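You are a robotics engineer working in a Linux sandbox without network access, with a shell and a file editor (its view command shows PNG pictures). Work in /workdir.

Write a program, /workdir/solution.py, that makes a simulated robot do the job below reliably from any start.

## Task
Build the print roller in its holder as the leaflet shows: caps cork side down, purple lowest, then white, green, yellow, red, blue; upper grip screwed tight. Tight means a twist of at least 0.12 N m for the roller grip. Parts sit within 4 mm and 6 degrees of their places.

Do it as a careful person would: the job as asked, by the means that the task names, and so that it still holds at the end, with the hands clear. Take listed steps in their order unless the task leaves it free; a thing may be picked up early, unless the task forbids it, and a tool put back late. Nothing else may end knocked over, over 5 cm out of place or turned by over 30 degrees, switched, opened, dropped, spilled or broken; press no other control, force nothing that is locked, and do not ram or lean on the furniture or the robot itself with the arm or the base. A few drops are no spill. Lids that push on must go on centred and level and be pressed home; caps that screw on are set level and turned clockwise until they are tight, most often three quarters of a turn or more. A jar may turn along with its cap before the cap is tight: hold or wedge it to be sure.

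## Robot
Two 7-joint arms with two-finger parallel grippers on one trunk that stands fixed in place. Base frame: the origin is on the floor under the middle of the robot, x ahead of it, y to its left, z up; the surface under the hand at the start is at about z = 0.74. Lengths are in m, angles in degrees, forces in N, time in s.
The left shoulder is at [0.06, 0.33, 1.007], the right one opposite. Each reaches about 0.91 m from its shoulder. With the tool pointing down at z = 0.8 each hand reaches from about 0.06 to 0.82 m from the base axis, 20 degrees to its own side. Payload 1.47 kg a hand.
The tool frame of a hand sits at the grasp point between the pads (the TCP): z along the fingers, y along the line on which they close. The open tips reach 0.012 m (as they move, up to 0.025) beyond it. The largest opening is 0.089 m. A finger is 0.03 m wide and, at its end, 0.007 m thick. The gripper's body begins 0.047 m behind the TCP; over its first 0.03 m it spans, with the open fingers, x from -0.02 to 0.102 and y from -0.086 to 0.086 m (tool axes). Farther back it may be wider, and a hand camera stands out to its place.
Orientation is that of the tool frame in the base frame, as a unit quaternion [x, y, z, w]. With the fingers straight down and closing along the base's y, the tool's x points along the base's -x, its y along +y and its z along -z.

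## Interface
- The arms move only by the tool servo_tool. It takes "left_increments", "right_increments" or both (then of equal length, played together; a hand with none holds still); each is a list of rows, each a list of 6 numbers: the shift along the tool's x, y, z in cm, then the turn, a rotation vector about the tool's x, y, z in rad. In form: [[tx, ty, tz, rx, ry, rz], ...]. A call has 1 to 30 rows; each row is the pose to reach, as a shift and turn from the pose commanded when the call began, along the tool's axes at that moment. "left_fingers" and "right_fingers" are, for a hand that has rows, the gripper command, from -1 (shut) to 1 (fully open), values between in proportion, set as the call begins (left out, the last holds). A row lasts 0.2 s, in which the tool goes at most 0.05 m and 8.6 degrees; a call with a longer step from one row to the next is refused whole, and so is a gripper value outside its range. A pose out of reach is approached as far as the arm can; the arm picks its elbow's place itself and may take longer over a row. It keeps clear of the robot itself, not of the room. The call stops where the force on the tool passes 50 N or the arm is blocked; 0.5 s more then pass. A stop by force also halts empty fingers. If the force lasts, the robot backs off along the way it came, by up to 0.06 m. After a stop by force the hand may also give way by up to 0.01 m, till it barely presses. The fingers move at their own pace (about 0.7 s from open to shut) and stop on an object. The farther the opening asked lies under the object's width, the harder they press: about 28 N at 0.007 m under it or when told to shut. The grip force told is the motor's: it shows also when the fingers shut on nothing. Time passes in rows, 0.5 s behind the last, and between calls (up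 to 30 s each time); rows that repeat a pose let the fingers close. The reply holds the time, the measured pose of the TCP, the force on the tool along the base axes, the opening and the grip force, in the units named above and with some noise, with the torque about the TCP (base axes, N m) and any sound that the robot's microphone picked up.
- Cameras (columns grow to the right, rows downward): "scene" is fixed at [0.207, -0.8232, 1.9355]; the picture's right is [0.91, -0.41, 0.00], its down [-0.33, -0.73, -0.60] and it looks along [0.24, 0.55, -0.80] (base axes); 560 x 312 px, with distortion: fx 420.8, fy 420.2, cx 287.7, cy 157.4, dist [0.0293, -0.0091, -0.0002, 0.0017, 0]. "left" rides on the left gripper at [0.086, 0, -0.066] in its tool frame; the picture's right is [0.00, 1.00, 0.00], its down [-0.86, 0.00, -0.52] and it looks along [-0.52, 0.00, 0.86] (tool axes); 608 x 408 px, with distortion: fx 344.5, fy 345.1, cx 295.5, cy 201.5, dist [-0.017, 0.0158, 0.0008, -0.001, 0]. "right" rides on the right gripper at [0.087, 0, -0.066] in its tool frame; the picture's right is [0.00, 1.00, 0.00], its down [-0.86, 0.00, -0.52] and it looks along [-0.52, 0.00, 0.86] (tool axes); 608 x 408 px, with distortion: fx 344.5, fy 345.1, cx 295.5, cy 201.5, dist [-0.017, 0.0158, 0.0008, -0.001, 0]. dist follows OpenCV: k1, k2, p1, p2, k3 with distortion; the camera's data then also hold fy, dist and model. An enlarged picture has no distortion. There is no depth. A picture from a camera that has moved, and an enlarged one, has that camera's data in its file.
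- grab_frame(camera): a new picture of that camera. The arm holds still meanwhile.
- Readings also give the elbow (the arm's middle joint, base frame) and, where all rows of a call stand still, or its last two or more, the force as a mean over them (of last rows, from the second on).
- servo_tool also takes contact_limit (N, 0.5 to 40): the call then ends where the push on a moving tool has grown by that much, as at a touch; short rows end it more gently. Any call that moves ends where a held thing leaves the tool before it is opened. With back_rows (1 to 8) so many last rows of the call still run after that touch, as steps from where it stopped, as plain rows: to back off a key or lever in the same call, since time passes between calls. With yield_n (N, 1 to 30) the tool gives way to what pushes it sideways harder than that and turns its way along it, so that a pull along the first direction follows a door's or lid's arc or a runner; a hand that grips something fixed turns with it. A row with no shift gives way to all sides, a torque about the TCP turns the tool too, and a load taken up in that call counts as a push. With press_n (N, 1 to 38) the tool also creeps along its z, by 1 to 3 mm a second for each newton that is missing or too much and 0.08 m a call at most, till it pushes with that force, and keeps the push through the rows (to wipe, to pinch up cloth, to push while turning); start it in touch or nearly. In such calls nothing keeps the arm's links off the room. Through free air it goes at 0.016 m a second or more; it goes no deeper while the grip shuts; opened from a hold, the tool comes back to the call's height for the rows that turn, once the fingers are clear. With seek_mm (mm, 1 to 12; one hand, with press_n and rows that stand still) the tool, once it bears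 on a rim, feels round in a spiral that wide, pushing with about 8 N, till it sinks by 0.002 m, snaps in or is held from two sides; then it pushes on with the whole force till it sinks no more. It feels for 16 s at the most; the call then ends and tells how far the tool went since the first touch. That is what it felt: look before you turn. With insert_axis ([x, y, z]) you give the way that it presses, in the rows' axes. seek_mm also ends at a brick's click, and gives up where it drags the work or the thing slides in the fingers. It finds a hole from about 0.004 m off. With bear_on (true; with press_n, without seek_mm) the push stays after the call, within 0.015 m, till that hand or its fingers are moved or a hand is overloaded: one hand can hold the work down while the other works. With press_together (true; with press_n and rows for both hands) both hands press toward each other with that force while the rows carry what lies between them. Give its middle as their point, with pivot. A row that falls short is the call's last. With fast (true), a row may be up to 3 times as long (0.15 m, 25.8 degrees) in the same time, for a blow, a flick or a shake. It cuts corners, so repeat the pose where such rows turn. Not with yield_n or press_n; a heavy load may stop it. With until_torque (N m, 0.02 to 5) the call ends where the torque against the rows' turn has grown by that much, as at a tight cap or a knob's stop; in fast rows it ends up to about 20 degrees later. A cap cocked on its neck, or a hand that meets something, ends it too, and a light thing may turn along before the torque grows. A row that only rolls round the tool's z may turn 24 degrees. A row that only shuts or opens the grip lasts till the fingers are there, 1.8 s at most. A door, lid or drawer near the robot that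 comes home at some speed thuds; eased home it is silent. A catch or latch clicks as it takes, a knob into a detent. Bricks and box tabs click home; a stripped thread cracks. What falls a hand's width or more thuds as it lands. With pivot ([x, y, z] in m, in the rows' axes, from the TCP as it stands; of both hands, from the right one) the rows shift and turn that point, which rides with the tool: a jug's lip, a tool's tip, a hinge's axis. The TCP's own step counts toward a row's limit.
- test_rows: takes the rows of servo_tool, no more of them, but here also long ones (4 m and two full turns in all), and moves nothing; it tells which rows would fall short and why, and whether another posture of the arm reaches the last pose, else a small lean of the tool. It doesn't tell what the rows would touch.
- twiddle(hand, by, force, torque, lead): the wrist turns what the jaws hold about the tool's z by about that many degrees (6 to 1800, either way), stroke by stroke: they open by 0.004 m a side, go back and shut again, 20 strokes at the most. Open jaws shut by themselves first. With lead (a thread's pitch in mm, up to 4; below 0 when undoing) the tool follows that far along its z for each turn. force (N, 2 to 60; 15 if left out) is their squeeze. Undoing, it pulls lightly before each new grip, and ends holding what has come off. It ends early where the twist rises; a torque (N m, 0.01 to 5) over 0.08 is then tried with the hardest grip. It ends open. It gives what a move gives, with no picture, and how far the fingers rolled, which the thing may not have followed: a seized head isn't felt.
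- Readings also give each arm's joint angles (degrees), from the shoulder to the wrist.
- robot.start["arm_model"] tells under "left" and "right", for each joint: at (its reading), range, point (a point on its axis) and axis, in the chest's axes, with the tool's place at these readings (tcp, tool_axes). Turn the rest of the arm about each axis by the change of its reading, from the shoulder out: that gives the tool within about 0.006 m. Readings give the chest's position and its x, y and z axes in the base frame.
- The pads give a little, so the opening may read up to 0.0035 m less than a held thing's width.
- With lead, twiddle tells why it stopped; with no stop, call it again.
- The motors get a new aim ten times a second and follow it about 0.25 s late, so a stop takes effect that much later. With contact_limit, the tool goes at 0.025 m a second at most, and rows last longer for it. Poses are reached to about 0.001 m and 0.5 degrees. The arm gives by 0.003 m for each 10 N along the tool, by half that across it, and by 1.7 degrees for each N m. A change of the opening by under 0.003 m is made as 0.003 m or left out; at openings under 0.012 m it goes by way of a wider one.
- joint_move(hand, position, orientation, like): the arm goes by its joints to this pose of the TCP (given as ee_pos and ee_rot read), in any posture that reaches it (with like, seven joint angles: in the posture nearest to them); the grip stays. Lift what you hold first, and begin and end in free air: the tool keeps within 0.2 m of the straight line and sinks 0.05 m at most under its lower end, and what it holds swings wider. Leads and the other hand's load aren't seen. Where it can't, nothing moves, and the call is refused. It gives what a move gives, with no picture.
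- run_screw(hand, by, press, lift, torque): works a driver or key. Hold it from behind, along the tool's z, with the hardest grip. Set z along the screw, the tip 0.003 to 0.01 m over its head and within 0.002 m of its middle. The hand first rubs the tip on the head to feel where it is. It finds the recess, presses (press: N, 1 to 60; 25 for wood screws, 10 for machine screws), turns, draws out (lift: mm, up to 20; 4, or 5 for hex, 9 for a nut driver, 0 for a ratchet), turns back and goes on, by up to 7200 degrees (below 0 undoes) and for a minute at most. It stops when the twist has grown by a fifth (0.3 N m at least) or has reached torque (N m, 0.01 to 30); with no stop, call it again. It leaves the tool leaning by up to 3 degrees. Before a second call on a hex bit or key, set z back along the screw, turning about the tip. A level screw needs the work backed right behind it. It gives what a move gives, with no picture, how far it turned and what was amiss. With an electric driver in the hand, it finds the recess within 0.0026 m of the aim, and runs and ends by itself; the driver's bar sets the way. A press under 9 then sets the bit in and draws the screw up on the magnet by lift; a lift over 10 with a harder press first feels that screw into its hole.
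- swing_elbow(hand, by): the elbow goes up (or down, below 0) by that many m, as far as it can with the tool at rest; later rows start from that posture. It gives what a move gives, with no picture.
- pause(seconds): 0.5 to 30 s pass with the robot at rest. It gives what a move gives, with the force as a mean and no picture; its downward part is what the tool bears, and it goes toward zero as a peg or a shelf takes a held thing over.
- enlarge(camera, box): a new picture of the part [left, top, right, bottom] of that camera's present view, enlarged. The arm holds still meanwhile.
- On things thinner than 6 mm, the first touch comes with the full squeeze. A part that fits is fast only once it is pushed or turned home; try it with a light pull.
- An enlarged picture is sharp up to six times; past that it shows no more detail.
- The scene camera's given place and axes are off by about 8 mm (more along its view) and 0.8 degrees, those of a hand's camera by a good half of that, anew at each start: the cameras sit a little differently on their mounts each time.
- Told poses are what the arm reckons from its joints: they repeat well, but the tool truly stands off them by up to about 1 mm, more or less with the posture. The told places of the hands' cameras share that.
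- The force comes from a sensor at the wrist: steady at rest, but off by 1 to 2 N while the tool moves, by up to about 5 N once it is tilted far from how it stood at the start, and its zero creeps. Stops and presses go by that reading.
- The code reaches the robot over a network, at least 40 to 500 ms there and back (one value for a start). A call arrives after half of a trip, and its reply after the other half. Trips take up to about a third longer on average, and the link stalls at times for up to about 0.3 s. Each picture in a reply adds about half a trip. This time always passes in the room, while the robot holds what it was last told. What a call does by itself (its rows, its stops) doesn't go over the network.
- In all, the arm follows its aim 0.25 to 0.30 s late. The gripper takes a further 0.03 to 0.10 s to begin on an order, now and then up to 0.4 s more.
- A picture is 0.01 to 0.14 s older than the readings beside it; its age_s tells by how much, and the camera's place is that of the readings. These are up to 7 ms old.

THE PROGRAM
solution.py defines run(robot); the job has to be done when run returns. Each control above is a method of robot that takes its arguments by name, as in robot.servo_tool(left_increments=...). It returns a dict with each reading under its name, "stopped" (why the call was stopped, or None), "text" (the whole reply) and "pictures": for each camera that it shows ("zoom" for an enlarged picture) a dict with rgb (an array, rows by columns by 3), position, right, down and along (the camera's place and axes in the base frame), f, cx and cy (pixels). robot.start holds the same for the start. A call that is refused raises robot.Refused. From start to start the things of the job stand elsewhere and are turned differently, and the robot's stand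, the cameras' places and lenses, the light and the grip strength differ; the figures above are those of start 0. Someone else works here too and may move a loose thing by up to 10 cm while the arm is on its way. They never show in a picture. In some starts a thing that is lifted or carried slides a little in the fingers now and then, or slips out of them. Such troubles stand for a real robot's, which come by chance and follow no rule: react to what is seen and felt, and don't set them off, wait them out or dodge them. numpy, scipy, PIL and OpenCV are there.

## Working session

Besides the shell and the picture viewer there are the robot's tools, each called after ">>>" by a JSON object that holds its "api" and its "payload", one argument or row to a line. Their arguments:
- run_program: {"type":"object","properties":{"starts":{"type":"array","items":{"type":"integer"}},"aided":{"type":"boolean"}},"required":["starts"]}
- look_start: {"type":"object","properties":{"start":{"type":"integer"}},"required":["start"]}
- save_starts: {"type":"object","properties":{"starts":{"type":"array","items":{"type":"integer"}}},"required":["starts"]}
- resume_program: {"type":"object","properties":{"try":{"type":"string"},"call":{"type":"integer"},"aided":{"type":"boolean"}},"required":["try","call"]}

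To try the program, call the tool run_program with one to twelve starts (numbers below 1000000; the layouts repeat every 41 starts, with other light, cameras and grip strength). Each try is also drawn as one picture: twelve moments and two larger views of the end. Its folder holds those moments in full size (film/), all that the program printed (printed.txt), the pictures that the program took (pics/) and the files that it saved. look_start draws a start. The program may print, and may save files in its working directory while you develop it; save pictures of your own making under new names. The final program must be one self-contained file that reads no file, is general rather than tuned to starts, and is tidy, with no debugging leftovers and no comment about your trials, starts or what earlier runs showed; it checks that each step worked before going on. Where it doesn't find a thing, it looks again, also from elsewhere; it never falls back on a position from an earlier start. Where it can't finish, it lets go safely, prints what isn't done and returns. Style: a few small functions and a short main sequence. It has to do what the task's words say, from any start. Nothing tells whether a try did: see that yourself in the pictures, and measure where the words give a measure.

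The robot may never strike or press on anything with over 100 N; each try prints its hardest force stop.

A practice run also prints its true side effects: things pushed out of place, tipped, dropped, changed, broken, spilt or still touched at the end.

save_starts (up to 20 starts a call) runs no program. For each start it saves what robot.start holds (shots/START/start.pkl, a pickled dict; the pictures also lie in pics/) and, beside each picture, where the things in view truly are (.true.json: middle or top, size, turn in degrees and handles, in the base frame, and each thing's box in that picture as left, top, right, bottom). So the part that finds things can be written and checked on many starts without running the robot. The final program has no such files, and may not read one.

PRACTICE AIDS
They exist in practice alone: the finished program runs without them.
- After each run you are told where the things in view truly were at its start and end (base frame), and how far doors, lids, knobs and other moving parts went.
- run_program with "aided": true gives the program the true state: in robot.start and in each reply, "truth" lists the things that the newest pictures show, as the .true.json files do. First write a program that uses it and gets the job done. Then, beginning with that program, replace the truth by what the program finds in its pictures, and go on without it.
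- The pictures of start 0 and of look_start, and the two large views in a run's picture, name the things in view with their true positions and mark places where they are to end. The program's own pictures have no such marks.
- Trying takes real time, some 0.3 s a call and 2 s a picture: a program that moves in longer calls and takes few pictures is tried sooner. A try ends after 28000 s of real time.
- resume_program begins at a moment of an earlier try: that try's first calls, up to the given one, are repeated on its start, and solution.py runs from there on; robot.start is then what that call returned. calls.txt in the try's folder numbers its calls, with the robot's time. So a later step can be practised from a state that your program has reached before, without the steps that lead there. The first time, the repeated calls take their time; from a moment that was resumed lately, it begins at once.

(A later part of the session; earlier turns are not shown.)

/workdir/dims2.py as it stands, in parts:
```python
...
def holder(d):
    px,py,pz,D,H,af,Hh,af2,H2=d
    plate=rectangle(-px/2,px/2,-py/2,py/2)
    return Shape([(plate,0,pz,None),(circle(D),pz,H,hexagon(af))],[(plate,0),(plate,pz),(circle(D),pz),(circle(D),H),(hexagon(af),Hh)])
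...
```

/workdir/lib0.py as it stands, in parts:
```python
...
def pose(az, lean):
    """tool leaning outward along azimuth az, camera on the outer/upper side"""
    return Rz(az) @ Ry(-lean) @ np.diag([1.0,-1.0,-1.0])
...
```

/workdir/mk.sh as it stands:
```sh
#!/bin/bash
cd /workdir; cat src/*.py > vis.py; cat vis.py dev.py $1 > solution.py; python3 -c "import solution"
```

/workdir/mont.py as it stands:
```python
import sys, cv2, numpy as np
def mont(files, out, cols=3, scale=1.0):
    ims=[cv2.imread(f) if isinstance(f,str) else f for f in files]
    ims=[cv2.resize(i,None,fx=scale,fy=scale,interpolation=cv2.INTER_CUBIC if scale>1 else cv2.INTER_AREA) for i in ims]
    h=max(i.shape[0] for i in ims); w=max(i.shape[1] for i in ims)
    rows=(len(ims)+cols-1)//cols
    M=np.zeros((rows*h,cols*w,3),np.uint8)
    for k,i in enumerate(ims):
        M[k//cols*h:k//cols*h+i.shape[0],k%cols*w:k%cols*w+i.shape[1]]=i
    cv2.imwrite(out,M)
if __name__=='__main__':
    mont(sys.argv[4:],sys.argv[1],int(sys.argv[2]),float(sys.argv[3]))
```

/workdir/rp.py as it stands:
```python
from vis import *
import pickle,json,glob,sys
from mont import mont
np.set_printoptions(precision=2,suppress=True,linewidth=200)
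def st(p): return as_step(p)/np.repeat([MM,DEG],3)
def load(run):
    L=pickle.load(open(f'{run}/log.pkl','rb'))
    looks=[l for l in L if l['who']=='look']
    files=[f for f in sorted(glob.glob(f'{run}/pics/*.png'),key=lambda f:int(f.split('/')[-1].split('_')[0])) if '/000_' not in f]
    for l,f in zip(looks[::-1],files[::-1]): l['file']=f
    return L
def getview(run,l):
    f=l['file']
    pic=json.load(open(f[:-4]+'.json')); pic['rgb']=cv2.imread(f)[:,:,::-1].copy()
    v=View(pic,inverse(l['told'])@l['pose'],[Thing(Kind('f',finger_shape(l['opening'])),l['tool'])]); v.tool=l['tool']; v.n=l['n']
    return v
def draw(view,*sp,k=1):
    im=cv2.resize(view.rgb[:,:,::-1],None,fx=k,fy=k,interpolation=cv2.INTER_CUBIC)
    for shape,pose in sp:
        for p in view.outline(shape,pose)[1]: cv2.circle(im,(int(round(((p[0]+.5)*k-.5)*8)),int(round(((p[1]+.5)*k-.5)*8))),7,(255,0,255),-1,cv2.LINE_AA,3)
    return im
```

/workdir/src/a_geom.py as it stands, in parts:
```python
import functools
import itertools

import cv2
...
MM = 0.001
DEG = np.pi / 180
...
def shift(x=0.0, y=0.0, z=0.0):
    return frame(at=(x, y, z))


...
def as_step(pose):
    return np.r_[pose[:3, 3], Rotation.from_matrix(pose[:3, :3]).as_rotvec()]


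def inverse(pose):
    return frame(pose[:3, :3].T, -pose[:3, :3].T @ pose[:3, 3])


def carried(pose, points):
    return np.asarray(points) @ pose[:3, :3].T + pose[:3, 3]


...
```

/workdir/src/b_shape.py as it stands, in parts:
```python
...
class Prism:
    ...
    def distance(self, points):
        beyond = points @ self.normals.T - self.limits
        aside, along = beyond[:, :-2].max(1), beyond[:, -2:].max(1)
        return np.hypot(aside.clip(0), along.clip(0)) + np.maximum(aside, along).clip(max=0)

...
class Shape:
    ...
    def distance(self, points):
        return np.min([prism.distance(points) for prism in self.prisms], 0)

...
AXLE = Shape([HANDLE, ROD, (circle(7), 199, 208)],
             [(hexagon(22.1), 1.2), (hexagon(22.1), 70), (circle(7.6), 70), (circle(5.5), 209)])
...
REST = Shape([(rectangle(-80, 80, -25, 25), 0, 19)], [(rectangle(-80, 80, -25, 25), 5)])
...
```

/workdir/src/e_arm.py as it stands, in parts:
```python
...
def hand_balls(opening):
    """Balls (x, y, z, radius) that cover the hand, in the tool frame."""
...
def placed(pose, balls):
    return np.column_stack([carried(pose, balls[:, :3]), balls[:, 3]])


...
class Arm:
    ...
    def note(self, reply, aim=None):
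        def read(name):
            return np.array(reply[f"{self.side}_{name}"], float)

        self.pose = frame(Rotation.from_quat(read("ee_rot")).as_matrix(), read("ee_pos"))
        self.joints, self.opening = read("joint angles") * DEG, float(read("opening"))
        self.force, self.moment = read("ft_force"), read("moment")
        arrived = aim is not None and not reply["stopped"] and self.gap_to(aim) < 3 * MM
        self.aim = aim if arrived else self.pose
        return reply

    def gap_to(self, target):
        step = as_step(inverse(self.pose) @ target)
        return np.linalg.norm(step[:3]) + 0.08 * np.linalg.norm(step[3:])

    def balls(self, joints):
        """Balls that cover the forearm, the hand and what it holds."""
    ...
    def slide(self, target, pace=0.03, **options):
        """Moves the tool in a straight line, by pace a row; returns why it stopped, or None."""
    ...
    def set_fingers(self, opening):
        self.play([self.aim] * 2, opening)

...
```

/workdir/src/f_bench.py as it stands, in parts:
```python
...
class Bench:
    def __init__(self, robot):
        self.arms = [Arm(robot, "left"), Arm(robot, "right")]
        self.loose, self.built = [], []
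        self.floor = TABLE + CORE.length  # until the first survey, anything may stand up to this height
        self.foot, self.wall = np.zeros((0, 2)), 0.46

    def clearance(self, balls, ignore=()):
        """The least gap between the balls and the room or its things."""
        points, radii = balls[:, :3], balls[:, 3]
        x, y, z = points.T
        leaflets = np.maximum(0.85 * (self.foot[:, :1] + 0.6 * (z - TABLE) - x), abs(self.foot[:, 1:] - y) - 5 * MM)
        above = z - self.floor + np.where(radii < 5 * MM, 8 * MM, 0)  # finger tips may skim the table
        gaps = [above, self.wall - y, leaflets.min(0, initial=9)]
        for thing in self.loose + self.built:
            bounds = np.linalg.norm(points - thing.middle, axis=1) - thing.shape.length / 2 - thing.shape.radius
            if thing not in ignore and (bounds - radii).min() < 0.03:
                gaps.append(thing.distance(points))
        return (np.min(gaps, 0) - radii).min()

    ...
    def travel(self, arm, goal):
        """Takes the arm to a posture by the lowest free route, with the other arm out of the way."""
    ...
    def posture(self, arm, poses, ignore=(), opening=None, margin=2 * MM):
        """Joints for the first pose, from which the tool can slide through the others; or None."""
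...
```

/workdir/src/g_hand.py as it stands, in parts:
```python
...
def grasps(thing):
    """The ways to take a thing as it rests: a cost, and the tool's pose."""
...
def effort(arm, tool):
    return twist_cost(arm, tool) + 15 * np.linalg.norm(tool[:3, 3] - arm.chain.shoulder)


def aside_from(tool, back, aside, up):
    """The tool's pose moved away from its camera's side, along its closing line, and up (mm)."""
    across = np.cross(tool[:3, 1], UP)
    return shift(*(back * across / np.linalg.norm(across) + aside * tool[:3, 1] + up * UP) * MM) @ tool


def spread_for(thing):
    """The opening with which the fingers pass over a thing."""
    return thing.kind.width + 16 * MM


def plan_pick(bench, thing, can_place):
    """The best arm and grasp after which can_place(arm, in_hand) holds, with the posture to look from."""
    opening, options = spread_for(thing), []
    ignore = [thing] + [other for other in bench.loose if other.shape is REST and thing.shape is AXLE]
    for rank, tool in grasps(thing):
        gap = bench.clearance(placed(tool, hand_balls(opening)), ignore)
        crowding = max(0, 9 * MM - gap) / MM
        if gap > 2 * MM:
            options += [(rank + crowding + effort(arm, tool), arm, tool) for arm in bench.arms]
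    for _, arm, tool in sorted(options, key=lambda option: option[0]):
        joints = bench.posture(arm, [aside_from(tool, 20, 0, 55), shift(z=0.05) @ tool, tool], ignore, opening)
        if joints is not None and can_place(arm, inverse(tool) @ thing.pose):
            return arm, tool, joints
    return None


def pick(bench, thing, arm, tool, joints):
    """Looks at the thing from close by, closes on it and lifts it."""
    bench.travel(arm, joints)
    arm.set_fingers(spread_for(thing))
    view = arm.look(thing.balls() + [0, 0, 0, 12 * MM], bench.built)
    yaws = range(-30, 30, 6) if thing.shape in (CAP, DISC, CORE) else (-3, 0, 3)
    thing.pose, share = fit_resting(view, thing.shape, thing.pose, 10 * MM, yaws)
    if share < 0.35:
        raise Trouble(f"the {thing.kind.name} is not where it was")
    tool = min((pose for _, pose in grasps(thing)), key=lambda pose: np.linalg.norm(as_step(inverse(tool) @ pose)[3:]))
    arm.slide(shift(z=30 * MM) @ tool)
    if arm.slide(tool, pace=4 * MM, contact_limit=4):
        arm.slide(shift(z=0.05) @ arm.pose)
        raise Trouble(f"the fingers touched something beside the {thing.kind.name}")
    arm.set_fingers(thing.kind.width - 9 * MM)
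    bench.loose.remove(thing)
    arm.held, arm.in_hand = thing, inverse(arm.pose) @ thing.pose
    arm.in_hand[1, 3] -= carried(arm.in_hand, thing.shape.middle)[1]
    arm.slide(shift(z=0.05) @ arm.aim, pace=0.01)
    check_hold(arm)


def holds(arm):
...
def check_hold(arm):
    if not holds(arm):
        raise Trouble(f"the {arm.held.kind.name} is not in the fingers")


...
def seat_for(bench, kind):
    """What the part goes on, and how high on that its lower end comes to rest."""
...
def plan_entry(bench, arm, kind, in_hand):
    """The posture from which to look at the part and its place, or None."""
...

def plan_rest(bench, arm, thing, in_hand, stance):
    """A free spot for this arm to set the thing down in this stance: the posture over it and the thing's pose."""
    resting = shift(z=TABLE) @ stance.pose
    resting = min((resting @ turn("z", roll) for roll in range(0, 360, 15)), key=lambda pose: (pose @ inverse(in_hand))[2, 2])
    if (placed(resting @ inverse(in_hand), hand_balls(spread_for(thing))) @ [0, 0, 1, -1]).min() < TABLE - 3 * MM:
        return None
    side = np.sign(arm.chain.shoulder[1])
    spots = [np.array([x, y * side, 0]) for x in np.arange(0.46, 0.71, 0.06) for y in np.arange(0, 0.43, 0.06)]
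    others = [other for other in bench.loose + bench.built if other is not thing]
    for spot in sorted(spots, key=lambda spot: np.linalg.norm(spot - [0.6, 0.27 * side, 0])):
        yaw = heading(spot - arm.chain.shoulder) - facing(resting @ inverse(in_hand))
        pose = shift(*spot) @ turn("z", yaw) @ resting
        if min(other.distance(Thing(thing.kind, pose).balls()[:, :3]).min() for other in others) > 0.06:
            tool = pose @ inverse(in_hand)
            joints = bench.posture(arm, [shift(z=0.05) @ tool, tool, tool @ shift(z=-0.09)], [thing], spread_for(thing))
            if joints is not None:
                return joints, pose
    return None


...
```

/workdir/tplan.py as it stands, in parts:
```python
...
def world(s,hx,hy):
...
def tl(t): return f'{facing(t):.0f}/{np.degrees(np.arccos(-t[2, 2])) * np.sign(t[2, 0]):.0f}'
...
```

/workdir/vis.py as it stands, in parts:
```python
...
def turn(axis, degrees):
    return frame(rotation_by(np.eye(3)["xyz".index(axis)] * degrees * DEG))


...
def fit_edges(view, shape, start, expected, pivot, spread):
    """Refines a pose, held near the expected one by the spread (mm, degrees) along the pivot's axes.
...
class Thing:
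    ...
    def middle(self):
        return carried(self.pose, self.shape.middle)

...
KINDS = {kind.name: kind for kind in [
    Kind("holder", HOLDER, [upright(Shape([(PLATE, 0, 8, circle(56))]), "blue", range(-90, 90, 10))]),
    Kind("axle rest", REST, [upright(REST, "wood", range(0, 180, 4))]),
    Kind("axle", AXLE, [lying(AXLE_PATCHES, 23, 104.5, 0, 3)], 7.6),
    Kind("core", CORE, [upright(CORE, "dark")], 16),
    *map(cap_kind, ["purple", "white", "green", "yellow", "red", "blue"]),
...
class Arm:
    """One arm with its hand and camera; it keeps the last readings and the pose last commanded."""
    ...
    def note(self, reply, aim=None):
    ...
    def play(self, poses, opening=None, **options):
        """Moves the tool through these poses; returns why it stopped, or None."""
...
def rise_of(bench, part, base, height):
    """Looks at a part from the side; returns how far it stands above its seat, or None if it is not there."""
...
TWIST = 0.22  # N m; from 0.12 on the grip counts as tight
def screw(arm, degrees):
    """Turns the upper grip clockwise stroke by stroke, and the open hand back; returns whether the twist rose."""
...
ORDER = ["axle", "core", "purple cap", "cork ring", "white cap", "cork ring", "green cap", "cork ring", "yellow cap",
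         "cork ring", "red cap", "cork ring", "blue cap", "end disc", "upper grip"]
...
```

```bash
cd /workdir && python3 - <<'EOF'
import re
def sub(f,a,b,n=1):
    s=open(f).read(); assert s.count(a)>=1,(f,a); open(f,'w').write(s.replace(a,b) if n==0 else s.replace(a,b,n))
sub('src/a_geom.py','import functools\n','import functools\nimport heapq\n')
F='src/f_bench.py'
sub(F,"gaps = [above, self.wall - y, leaflets.min(0, initial=9)]","gaps = [above, self.wall - y - radii / 2, leaflets.min(0, initial=9)]")
sub(F,"        self.loose, self.built = [], []\n","        self.loose, self.built = [], []\n        self.tried = []  # the tool's poses in the grasps begun so far\n")
G='src/g_hand.py'
s=open(G).read()
a=s.index('def plan_pick'); b=s.index('def pick(')
s=s[:a]+'''def strain(joints):
    """How far a posture is from a plain one."""
    return (abs(joints / DEG) - [90, 90, 10, 140, 30, 100, 120]).clip(0).sum() / 12


def plan_pick(bench, thing, can_place):
    """The best arm and grasp after which can_place(arm, in_hand) holds, with the posture to look from."""
    opening, options, number = spread_for(thing), [], itertools.count()
    ignore = [thing] + [other for other in bench.loose if other.shape is REST and thing.shape is AXLE]
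    for rank, tool in grasps(thing):
        gap = bench.clearance(placed(tool, hand_balls(opening)), ignore)
        crowding = max(0, 9 * MM - gap) / MM
        failures = sum(distance(tool, other) < 0.03 for other in bench.failed)
        for arm in bench.arms if gap > 2 * MM else ():
            heapq.heappush(options, (rank + crowding + 5 * failures + effort(arm, tool), next(number), arm, tool, None))
    while options:
        cost, _, arm, tool, joints = heapq.heappop(options)
        if joints is None:
            joints = bench.posture(arm, [aside_from(tool, 20, 0, 55), shift(z=0.05) @ tool, tool], ignore, opening)
            if joints is not None:
                heapq.heappush(options, (cost + strain(joints), next(number), arm, tool, joints))
        elif can_place(arm, inverse(tool) @ thing.pose):
            return arm, tool, joints
    return None


'''+s[b:]
s=s.replace('''    bench.travel(arm, joints)
    arm.set_fingers(spread_for(thing))
    view''','''    bench.failed.append(tool)
    bench.travel(arm, joints)
    arm.set_fingers(spread_for(thing))
    view''')
s=s.replace('''    arm.slide(shift(z=0.05) @ arm.aim, pace=0.01)
    check_hold(arm)
''','''    arm.slide(shift(z=0.05) @ arm.aim, pace=0.01)
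    check_hold(arm)
    bench.failed.pop()
''')
s=s.replace('''    spots = [np.array([x, y * side, 0]) for x in np.arange(0.46, 0.71, 0.06) for y in np.arange(0, 0.43, 0.06)]
''','''    shoulder = builder(bench).chain.shoulder * [1, 1, 0]
    spots = np.mgrid[0.4:0.71:0.06, -0.42:0.43:0.06, 0:1].reshape(3, -1).T
    spots = spots[np.linalg.norm(spots - shoulder, axis=1) < 0.61]
''')
s=s.replace('''def plan_rest(''','''def builder(bench):
    """The arm that is nearer to the holder."""
    return min(bench.arms, key=lambda arm: np.linalg.norm(arm.chain.shoulder - bench.built[0].middle))


def plan_rest(''')
open(G,'w').write(s)
sub(F,"        self.tried = []  # the tool's poses in the grasps begun so far\n","        self.failed = []  # the tool's poses in the grasps that did not work\n")
sub('src/a_geom.py','''def carried(''','''def distance(pose, other):
    """How far two poses are apart; a turn counts as the way of a point 8 cm out."""
    step = as_step(inverse(pose) @ other)
    return np.linalg.norm(step[:3]) + 0.08 * np.linalg.norm(step[3:])


def carried(''')
E='src/e_arm.py'
sub(E,"self.gap_to(aim) < 3 * MM","distance(self.pose, aim) < 3 * MM")
sub(E,'''    def gap_to(self, target):
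        step = as_step(inverse(self.pose) @ target)
        return np.linalg.norm(step[:3]) + 0.08 * np.linalg.norm(step[3:])

''','')
EOF
grep -n gap_to src/*.py dev.py; ./mk.sh
cat > tplan3.py <<'EOF'
from tplan import *
H=pickle.load(open('holders.pkl','rb'))
def hold(s):
    x,y=H[s]; return (0.588 if x<0.61 else 0.638), round((y-0.005)/0.05)*0.05+0.005
if __name__=='__main__':
  for s in map(int,sys.argv[1:]):
    b=world(s,*hold(s)); print(s,hold(s),end=' '); t0=time.time()
    for name in ORDER[:-1]:
        ths=sorted([t for t in b.loose if t.kind.name==name],key=lambda t:np.linalg.norm(t.middle-b.built[0].middle))
        kind=KINDS[name]; way=None
        for th in ths:
            way=plan_pick(b,th,lambda arm,ih:plan_entry(b,arm,th.kind,ih) is not None)
            if way: break
        if way:
            a=way[0]; q=plan_entry(b,a,th.kind,inverse(way[1])@th.pose)
            if strain(way[2])>1 or strain(q)>1: print(name[:5],th.middle[:2]*1000,a.side[0],tl(way[1]),way[2]/DEG if strain(way[2])>1 else '','E%s'%(q/DEG) if strain(q)>1 else '',end='; ')
        elif ths: print(name,th.middle[:2]*1000,'NONE',end='; ')
        base,h=seat_for(b,kind)
        if ths: b.loose.remove(th)
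        b.built.append(Thing(kind,base.pose@shift(z=h)))
    print(round(time.time()-t0),flush=True)
EOF
(OMP_NUM_THREADS=1 python3 tplan3.py $(seq 0 14) > v/p1.txt &  OMP_NUM_THREADS=1 python3 tplan3.py $(seq 15 29) > v/p2.txt; wait); cat v/p1.txt v/p2.txt | sed 's/\. / /g; s/  */ /g'
```

```text
0 (0.638, 0.005) white [528 395.] l -0/40 [-16 9 -2 160 -24 -30 7.] ; cork [480 249.] l -15/40 [ 4 3 1 170 -12 -33 2.] ; green [ 711 -215.] r 15/40 E[ 28 9 4 113 -44 29 64.]; yello [514 152.] l -15/40 [ 28 11 2 158 20 -29 -7.] ; red c [680 290.] l -0/40 E[ 26 8 4 115 -43 26 60.]; blue [ 537 -362.] r -0/40 [ -8 9 -0 160 -11 -30 3.] ; end d [751 -23.] r 45/40 [ 3 47 24 94 15 7 -46.] ; 2
1 (0.588, 0.055) core [ 508 -223.] r -13/30 [ 8 -17 10 151 -33 22 60.] ; purpl [ 489 -372.] r -0/40 [-11 4 -3 169 -17 -33 3.] ; white [565 290.] l -0/40 [ 11 13 -1 154 14 -27 -5.] E[ 16 1 5 124 42 23 -59.]; yello [498 127.] l -30/40 [ 13 10 6 159 -13 -29 2.] ; red c [691 99.] l -45/40 [-18 39 39 115 15 -1 -53.] ; 2
2 (0.638, 0.10500000000000001) cork [685 13.] r 60/40 [ 1 42 29 101 34 12 -73.] ; cork [438 184.] l -15/40 [ 24 1 7 173 19 -35 -3.] ; 2
3 (0.588, -0.045000000000000005) green [ 499 -169.] r 15/40 [ 24 8 3 162 16 -31 -5.] ; cork [462 279.] l -0/40 [ 15 1 4 173 22 -35 -3.] ; 1
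4 (0.638, 0.005) green [458 13.] r 45/40 E[ 28 9 3 114 -44 28 63.]; yello [712 235.] l -15/47 E[ 11 15 10 107 55 30 -81.]; cork [506 237.] l -15/40 [ 5 7 2 165 -9 -31 2.] ; 1
5 (0.588, 0.055) cork [460 199.] l -15/40 [ 18 3 5 171 10 -34 -2.] ; green [497 -66.] l -45/40 E[ 19 -4 8 130 -44 24 62.]; red c [466 317.] l -0/40 [ 4 1 1 174 6 -35 -1.] E[ 12 4 6 118 46 33 -73.]; 2
6 (0.588, 0.055) axle [618 215.] l 6/-15 E[ 46 21 7 123 -88 76 143.]; core [461 130.] l 1/30 [ 18 -20 14 154 -30 23 59.] ; cork [703 38.] r 45/40 [ 9 44 22 100 5 1 -30.] ; cork [468 200.] l -15/40 [ 17 3 5 170 8 -33 -2.] ; red c [737 327.] l -0/40 E[ 16 1 5 124 43 24 -60.]; end d [658 118.] l -30/47 E[ 11 -4 8 135 -52 3 55.]; 2
7 (0.588, -0.045000000000000005) white [448 355.] l 15/40 [ 12 1 3 174 34 -36 -4.] ; cork [ 529 -163.] r 15/40 [ 23 12 3 156 15 -28 -6.] ; green [ 528 -297.] r -0/40 [ 9 8 1 162 12 -30 -3.] ; yello [868 259.] l -0/40 E[ 30 6 6 118 -45 27 64.]; cork [447 136.] l -30/40 [ 17 4 5 169 -9 -33 1.] ; red c [710 192.] l -15/40 E[ 29 5 6 119 -43 24 60.]; end d [494 262.] l -15/40 [ -1 5 1 167 -18 -33 4.] ; 2
8 (0.588, 0.15500000000000003) cork [480 250.] l -15/40 [ 4 4 1 170 -12 -33 2.] ; white [488 328.] l -0/40 [ 1 4 0 170 1 -33 -0.] ; green [ 529 -175.] r 15/40 [ 20 11 3 157 11 -28 -4.] ; red c [630 432.] l 15/40 E[ 8 -3 1 128 48 30 -72.]; 2
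9 (0.588, -0.045000000000000005) core [448 -96.] r 34/30 [ 29 -21 3 158 10 12 -11.] ; purpl [ 576 -326.] r -0/40 [ 1 13 -0 153 1 -26 -0.] ; white [405 24.] r 45/40 [ 39 11 9 157 6 -28 -5.] E[ 13 5 6 118 46 32 -71.]; cork [556 280.] l -0/40 [ 13 12 -1 156 17 -28 -6.] ; blue [691 39.] l -30/40 E[ 30 6 6 118 -45 27 64.]; 2
10 (0.588, 0.055) axle [624 205.] l -0/-15 E[ 46 21 7 123 -88 76 143.]; core [442 119.] l -37/30 [ 29 -24 -0 161 16 14 -23.] ; white [532 405.] l 15/40 [ 3 10 -4 160 16 -29 -4.] ; end d [585 305.] l -0/40 E[ 13 3 6 120 46 30 -69.]; 2
11 (0.588, 0.055) cork [677 20.] r 60/40 [ 1 41 30 102 32 10 -71.] ; cork [ 521 -109.] r 30/40 [ 15 13 6 154 -10 -27 1.] ; cork [ 519 -218.] r 15/40 [ 9 8 3 162 -3 -30 0.] ; red c [833 360.] l -0/40 E[ 20 -4 8 129 -45 26 65.]; cork [ 543 -341.] r -0/40 [ -3 10 -0 159 -4 -29 1.] ; end d [499 422.] l 15/40 [ -5 6 -2 166 9 -32 -2.] ; 2
12 (0.588, 0.055) cork [411 53.] r 45/40 [ 44 14 8 152 13 -26 -8.] ; white [504 295.] l -0/40 [ 9 6 2 166 13 -32 -3.] E[ 15 2 5 123 44 25 -63.]; cork [ 526 -210.] r 15/40 [ 11 9 3 160 -0 -29 -1.] ; 2
13 (0.588, -0.045000000000000005) purpl [ 595 -329.] r -0/40 E[ 13 5 6 117 46 33 -72.]; green [ 506 -139.] r 30/40 [ 7 11 8 158 -17 -29 3.] ; cork [ 536 -258.] r 15/40 [ -4 10 5 159 -17 -29 4.] ; red c [699 -13.] l -45/40 [ 4 42 26 104 6 -0 -33.] ; cork [492 196.] l -15/40 [ 17 6 4 165 7 -31 -2.] ; blue [ 680 -162.] r 15/40 E[ 16 2 6 122 43 25 -61.]; 2
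14 (0.588, -0.095) cork [ 537 -521.] r -15/40 [-29 14 -1 152 -22 -27 9.] ; blue [688 -59.] l -60/40 [ 6 45 28 96 25 11 -62.] ; end d [556 297.] l -0/40 [ 9 12 -0 156 12 -28 -4.] ; 1
15 (0.588, 0.055) cork [498 143.] l -15/40 [ 29 10 5 159 26 -30 -9.] ; white [520 323.] l -0/40 [ 2 7 0 164 3 -31 -1.] E[ 19 -4 8 130 -43 23 60.]; cork [433 -11.] l -45/40 [ 32 12 9 155 -3 -27 -2.] ; cork [ 497 -112.] r 30/40 [ 17 10 6 158 -8 -29 1.] ; 2
16 (0.588, 0.055) axle [644 208.] l 13/-15 E[ 46 21 7 123 -88 76 143.]; purpl [ 542 -304.] r -0/40 [ 7 10 0 159 9 -29 -3.] ; white [774 319.] l -0/40 E[ 15 2 5 122 44 26 -64.]; cork [552 295.] l -0/40 [ 9 11 -0 157 12 -28 -4.] ; yello [464 212.] l -15/40 [ 14 3 4 171 4 -34 -1.] ; red c [602 467.] l 15/40 E[ 16 1 5 124 43 24 -60.]; cork [ 560 -228.] r 15/40 [ 4 13 3 154 -9 -27 2.] ; 1
17 (0.588, 0.055) blue [ 679 -208.] r 15/40 E[ 31 6 6 118 -43 25 61.]; end d [512 36.] l -30/40 E[ 19 -4 8 130 -43 23 60.]; 2
18 (0.588, 0.055) green [ 542 -270.] r -0/40 [ 19 11 -3 158 20 -29 -5.] ; cork [473 229.] l -15/40 [ 9 3 3 170 -3 -33 0.] ; red c [655 104.] l -120/40 E[ 14 3 6 121 45 29 -68.]; 1
19 (0.588, 0.15500000000000003) cork [449 190.] l -15/40 [ 21 2 7 172 15 -34 -3.] ; white [699 205.] l -15/40 E[ 10 -5 1 130 46 25 -65.]; cork [ 551 -174.] r 15/40 [ 19 13 2 153 10 -27 -4.] ; 2
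20 (0.638, 0.005) white [716 218.] l -15/40 E[ 27 8 4 115 -44 28 63.]; cork [539 233.] l -15/40 [ 4 10 3 158 -10 -29 2.] ; cork [ 547 -273.] r -0/40 [ 16 11 -2 157 20 -28 -6.] ; red c [562 372.] l -0/40 [-11 12 1 155 -14 -27 5.] E[ 26 8 4 115 -43 26 60.]; 1
21 (0.588, 0.055) purpl [ 549 -341.] r -0/40 [ -3 11 -0 158 -4 -29 1.] ; white [567 312.] l -0/40 [ 5 13 -0 155 6 -27 -2.] ; cork [ 571 -255.] r 15/40 [ -3 14 5 152 -19 -26 5.] ; yello [498 148.] l -15/40 [ 39 10 -8 160 20 -30 -3.] E[ 12 5 6 118 46 33 -73.]; 3
22 (0.638, 0.005) cork [730 54.] l -45/40 [ -5 43 30 102 16 4 -49.] ; white [538 221.] l -15/40 [ 8 11 3 158 -5 -29 1.] ; green [ 698 -131.] r 15/40 E[ 28 9 3 114 -44 28 63.]; cork [490 325.] l -0/40 [ 1 4 0 170 2 -33 -0.] ; 1
23 (0.588, 0.055) purpl [ 495 -357.] r -0/40 [ -7 5 -2 168 -11 -33 2.] ; cork [498 85.] l -30/40 [ 23 12 6 156 0 -28 -2.] ; white [566 343.] l -0/40 [ -3 12 0 155 -4 -27 1.] ; end d [725 130.] l -15/40 E[ 15 2 5 123 43 24 -62.]; 2
24 (0.638, 0.10500000000000001) core [ 542 -300.] r 3/30 [ 3 -14 1 153 -1 11 1.] ; cork [519 129.] l -30/40 [ 10 12 7 155 -16 -27 3.] ; red c [727 68.] r 60/40 [ 11 51 22 83 24 17 -60.] ; end d [512 487.] l 15/40 [-21 9 -3 160 -14 -30 5.] ; 1
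25 (0.588, -0.045000000000000005) purpl [ 515 -231.] r 15/40 [ 6 8 3 163 -7 -31 1.] ; cork [ 516 -116.] r 30/40 [ 14 12 6 155 -12 -27 2.] ; white [341 150.] r 60/40 E[ 20 -3 8 129 -43 23 60.]; cork [566 236.] l -15/40 [ 2 13 4 153 -12 -26 3.] ; yello [510 423.] l 15/40 [ -5 7 -2 164 9 -31 -2.] ; red c [436 -25.] l -45/40 [ 34 14 9 153 -0 -26 -3.] E[ 30 5 6 118 -45 27 64.]; blue [ 638 -304.] r -0/40 E[ 13 5 6 117 46 33 -72.]; 2
26 (0.588, 0.055) cork [492 101.] l -30/40 [ 20 10 6 158 -4 -29 -1.] ; green [ 550 -140.] r 15/40 E[ 32 7 6 117 -45 28 65.]; yello [680 47.] l -105/40 E[ 20 -4 8 129 -44 25 64.]; red c [832 430.] l -0/40 E[ 12 5 6 118 46 34 -74.]; end d [738 147.] l -15/40 E[ 14 3 6 121 45 29 -68.]; 2
27 (0.588, 0.005) cork [ 553 -289.] r -0/40 [ 11 11 -0 157 14 -28 -5.] ; green [ 526 -157.] r 15/40 [ 25 12 2 156 17 -28 -6.] ; cork [565 335.] l -0/40 [ -1 12 0 155 -2 -27 1.] ; 2
28 (0.638, 0.10500000000000001) white [469 399.] l 15/40 [ -2 2 1 172 16 -34 -3.] E[ 8 8 6 115 44 29 -66.]; cork [ 554 -227.] r 15/40 [ 5 12 3 155 -8 -27 2.] ; end d [720 68.] r 60/40 [ 10 50 23 85 24 16 -61.] ; 2
29 (0.588, 0.055) cork [491 122.] l -30/40 [ 15 9 6 160 -11 -29 2.] ; white [736 345.] l -0/40 E[ 13 4 6 119 46 32 -72.]; yello [548 499.] l 15/40 [-22 14 -2 152 -14 -27 6.] E[ 14 3 6 121 45 29 -68.]; red c [414 167.] l -15/40 [ 32 0 9 175 29 -36 -4.] ; cork [ 505 -340.] r -0/40 [ -3 5 -1 167 -4 -32 1.] ; blue [ 512 -229.] r 15/40 [ 7 8 3 163 -6 -31 1.] ; 2
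```

```bash
cd /workdir && python3 -c "
import pickle;s=pickle.load(open('shots/0/start.pkl','rb'));print(s['arm_model']['left']['range'])"; grep -h "^plan_pick" runs/022_*/printed.txt | grep -o "array(.*" | tr -d 'aray([]),' | awk '{print $4}' | sort -n | tail -8 | tr '\n' ' '
cat > x1.py <<'EOF'

np.set_printoptions(precision=2, suppress=True, linewidth=200)
def run(robot):
    a=Arm(robot,'left'); T=a.pose.copy()
    def show(n):
        a.note(robot.pause(seconds=0.6),a.aim)
        print(n,'dz %.1f'%((a.pose[2,3]-T[2,3])*1000),'dxy',(a.pose-T)[:2,3]*1000,'open %.1f'%(a.opening*1000),'F',a.force,'M',a.moment)
    def truth():
        r=robot.grab_frame(camera='scene')
        print('    ',[ (t['name'][-4:],t['centre']) for t in r['truth'] if 'grip' in t['name'] or 'disc' in t['name']])
    show('start'); truth()
    print(a.slide(shift(z=-12*MM)@T,pace=1.5*MM,contact_limit=4)); show('down')
    A=a.aim
    a.slide(shift(z=4*MM)@a.pose,pace=1*MM); show('pull without turning'); truth()
    a.slide(shift(z=-12*MM)@T,pace=1.5*MM,contact_limit=4); show('down')
    print(a.play([a.aim @ turn("z", angle) for angle in range(20, 101, 20)], press_n=4, until_torque=TWIST)); show('turned'); truth()
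    P=a.pose.copy(); a.aim=P
    for k in (1,2,3,4,6):
        print(a.slide(shift(z=k*MM)@P,pace=1*MM,contact_limit=6)); show(f'pull {k}')
    truth()
    a.slide(P,pace=1*MM); show('back'); truth()
    print(screw(a,360)); truth()
EOF
cat vis.py x1.py > solution.py
```

```text
[[-175.0, 175.0], [-116.0, 118.0], [-175.0, 175.0], [-3.0, 181.0], [-175.0, 175.0], [-95.0, 178.0], [-175.0, 175.0]]
168.6 169.3 169.6 169.6 169.9 171.1 173.1 174.1 
```

>>> {"api": "resume_program", "payload": {
  "try": "018_start2",
  "call": 385,
  "aided": true
}}

```text
start 2: the program ran to its end; ended at 686 s after 29 calls; force stops 0; side effects: none; picture: runs/023_start2/film.png
truly, at the start (base frame, m): roller axle middle [0.695, 0.264, 0.763], turned -161.0 degrees; roller core middle [0.642, -0.072, 0.804], turned -36.0 degrees; violet print cap middle [0.788, -0.152, 0.746], turned -120.0 degrees; cork ring middle [0.685, 0.013, 0.744], turned 27.0 degrees; white print cap middle [0.897, 0.491, 0.746], turned 9.0 degrees; cork ring middle [0.438, 0.184, 0.744], turned -40.0 degrees; green print cap middle [0.661, -0.211, 0.746], turned -150.0 degrees; cork ring middle [0.555, -0.008, 0.744], turned -143.0 degrees; yellow print cap middle [0.77, 0.37, 0.746], turned 118.0 degrees; cork ring middle [0.443, 0.305, 0.744], turned 131.0 degrees; red print cap middle [0.487, 0.065, 0.746], turned -138.0 degrees; cork ring middle [0.739, -0.232, 0.744], turned 59.0 degrees; blue print cap middle [0.765, 0.051, 0.746], turned 28.0 degrees; end disc middle [0.625, 0.4, 0.744], turned -115.0 degrees; roller grip middle [0.762, 0.154, 0.751], turned -70.0 degrees; violet bottle cap middle [0.581, -0.484, 0.746], turned -21.0 degrees
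truly, at the end (base frame, m): roller axle middle [0.639, 0.105, 0.853], turned -32.0 degrees; roller core middle [0.639, 0.105, 0.882], turned 28.0 degrees; violet print cap middle [0.639, 0.105, 0.832], turned -92.0 degrees; white print cap middle [0.639, 0.106, 0.852], turned -32.0 degrees; green print cap middle [0.639, 0.106, 0.871], turned -152.0 degrees; yellow print cap middle [0.639, 0.106, 0.891], turned 88.0 degrees; red print cap middle [0.639, 0.106, 0.911], turned -152.0 degrees; blue print cap middle [0.639, 0.106, 0.931], turned 28.0 degrees; end disc middle [0.639, 0.106, 0.941], turned -152.0 degrees; roller grip middle [0.639, 0.105, 0.986], turned 91.0 degrees; axle rest middle [0.676, 0.257, 0.749], turned -71.0 degrees; roller leaflet middle [0.944, 0.124, 0.873], turned -90.0 degrees; white bottle cap middle [0.609, -0.419, 0.746], turned 77.0 degrees; violet bottle cap middle [0.581, -0.484, 0.746], turned -21.0 degrees
start dz 0.1 dxy [-0.1 -0.1] open 22.0 F [-0.1 -0.6  0. ] M [ 0.09 -0.01  0.01]
     [('disc', [0.64, 0.105, 0.941]), ('grip', [0.639, 0.105, 0.995])]
stopped in row 8 (left hand): the force on the tool changed by as much as was asked; the commanded pose now lies on the row's line, as far along as the tool got
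down dz -7.3 dxy [ 0.3 -0.4] open 22.0 F [-0.1 -0.6  0.7] M [0.   0.04 0.01]
pull without turning dz -4.3 dxy [ 0.8 -1.1] open 22.0 F [-0.3 -0.6 -1.4] M [0.04 0.02 0.02]
     [('disc', [0.641, 0.105, 0.944]), ('grip', [0.64, 0.104, 0.991])]
down dz -7.4 dxy [ 0.7 -0.6] open 22.0 F [-0.1 -0.6  0.4] M [0.02 0.04 0.01]
None
turned dz -7.8 dxy [ 0.1 -1.2] open 22.0 F [-1.4 -1.1  3.1] M [-0.03  0.14  0.04]
     [('disc', [0.642, 0.105, 0.941]), ('grip', [0.642, 0.105, 0.987])]
None
pull 1 dz -7.8 dxy [ 0.4 -0.6] open 22.0 F [-0.9 -1.3  2.7] M [-0.08  0.11  0.03]
None
pull 2 dz -7.8 dxy [ 0.4 -0.5] open 22.0 F [-1.1 -1.5  2.8] M [-0.03  0.08  0.04]
None
pull 3 dz -7.8 dxy [ 0.3 -0.7] open 22.0 F [-0.8 -1.1  0.4] M [-0.01  0.03  0.03]
None
pull 4 dz -3.7 dxy [ 0.5 -1.1] open 22.0 F [-0.4 -0.9 -1.3] M [ 0.1  -0.01  0.02]
None
pull 6 dz -1.7 dxy [ 0.5 -1. ] open 22.0 F [ 0.  -0.8 -1.1] M [0.1  0.03 0.01]
     [('disc', [0.642, 0.106, 0.947]), ('grip', [0.642, 0.105, 0.994])]
back dz -7.7 dxy [ 0.2 -1.2] open 22.0 F [ 0.  -0.6 -1. ] M [0.09 0.02 0.02]
     [('disc', [0.642, 0.105, 0.941]), ('grip', [0.642, 0.105, 0.987])]
False
     [('disc', [0.639, 0.106, 0.941]), ('grip', [0.639, 0.105, 0.986])]
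```

```bash
cd /workdir && cat > t6.py <<'EOF'
# seated: true part and the absent next part, on the same pictures
from rp import *
import collections, vis
D=collections.defaultdict(list)
class B: pass
for run in sorted(sum([glob.glob(f'runs/{a}_*') for a in sys.argv[1:]],[])):
    L=load(run); looks={l['n']:l for l in L if l['who']=='look'}
    fits=[f for f in L if f['who']=='rise_of']
    for f,g in zip(fits,fits[1:]):
        l=looks[f['n']]; k=len(l['built'])
        if len(looks[g['n']]['built'])!=k+1 or k>14: continue
        b=B(); b.built=[Thing(KINDS[n],p) for n,p in l['built']]; b.loose=[]
        b.look_at=lambda *a: getview(run,l)
        sh=[]; old=vis.fit_edges
        def spy(*a): r=old(*a); sh.append(r[1]); return r
        for tag in('true','absent'):
            vis.fit_edges=spy
            kind=KINDS[ORDER[len(b.built)-1]]; base,h=seat_for(b,kind); part=Thing(kind,base.pose@shift(z=h))
            vis.rise_of(b,part,base,h); rise=(carried(inverse(base.pose),part.pose[:3,3])[2]-h)*1000
            vis.fit_edges=old
            under=b.built[-1]; v=getview(run,l); v.screens+=b.built[1:-1]
            s0=fit_edges(v,under.shape,under.pose,under.pose,under.pose,[1,1,1,1,1,5])[1]
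            D[kind.name.split()[-1]+('1' if 'purple' in kind.name else ''),tag].append((sh[-1],rise,s0,sh[-1]-s0)); b.built.append(part)
for k,v in sorted(D.items()):
    v=np.array(v); ok=abs(v[:,1])<2.5
    print(k,len(v),'share',np.percentile(v[:,0],[0,10,50,100]),'rise',np.percentile(v[:,1],[0,50,100]),'best within',v[ok,0].max(initial=0).round(2),'s0',np.percentile(v[:,2],[0,50,100]),'diff',np.percentile(v[:,3],[0,50,100]))
EOF
python3 t6.py 022
```

```text
('axle', 'true') 8 share [0.87 0.9  0.97 0.98] rise [0.86 1.12 1.64] best within 0.98 s0 [0.76 0.79 0.82] diff [0.09 0.16 0.22]
('cap', 'absent') 36 share [0.29 0.37 0.54 0.65] rise [-6.57 -4.11  0.2 ] best within 0.45 s0 [0.91 0.98 1.  ] diff [-0.7  -0.44 -0.33]
('cap', 'true') 35 share [0.62 0.65 0.81 0.95] rise [-0.72  0.2   1.23] best within 0.95 s0 [0.17 0.32 0.43] diff [0.27 0.5  0.71]
('cap1', 'absent') 8 share [0.25 0.25 0.29 0.37] rise [-2.56 -2.14 -1.72] best within 0.34 s0 [0.86 0.93 0.98] diff [-0.7  -0.61 -0.58]
('cap1', 'true') 8 share [0.66 0.7  0.82 0.85] rise [-0.76  0.6   0.95] best within 0.85 s0 [0.35 0.54 0.6 ] diff [0.07 0.24 0.47]
('core', 'absent') 8 share [0.13 0.15 0.17 0.28] rise [-0.43  4.87  5.83] best within 0.28 s0 [0.62 0.68 0.71] diff [-0.56 -0.49 -0.41]
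('core', 'true') 8 share [0.86 0.88 0.93 0.98] rise [-1.35 -0.74  0.14] best within 0.98 s0 [0.2  0.22 0.26] diff [0.65 0.7  0.74]
('disc', 'absent') 7 share [0.49 0.49 0.5  0.53] rise [-4.01 -3.65 -2.51] best within 0.0 s0 [0.75 0.88 0.93] diff [-0.44 -0.36 -0.26]
('disc', 'true') 7 share [0.9  0.91 0.93 0.98] rise [-0.96 -0.35 -0.14] best within 0.98 s0 [0.57 0.58 0.76] diff [0.16 0.34 0.41]
('grip', 'absent') 7 share [0.25 0.26 0.31 0.4 ] rise [-1.33  0.47  2.1 ] best within 0.4 s0 [0.9  0.94 0.98] diff [-0.69 -0.63 -0.54]
('ring', 'absent') 36 share [0.14 0.15 0.2  0.43] rise [-3.94 -2.5   2.75] best within 0.38 s0 [0.62 0.8  0.95] diff [-0.79 -0.58 -0.29]
('ring', 'true') 36 share [0.92 0.95 0.98 1.  ] rise [-0.64  0.31  1.55] best within 1.0 s0 [0.37 0.74 0.87] diff [0.12 0.23 0.6 ]
```

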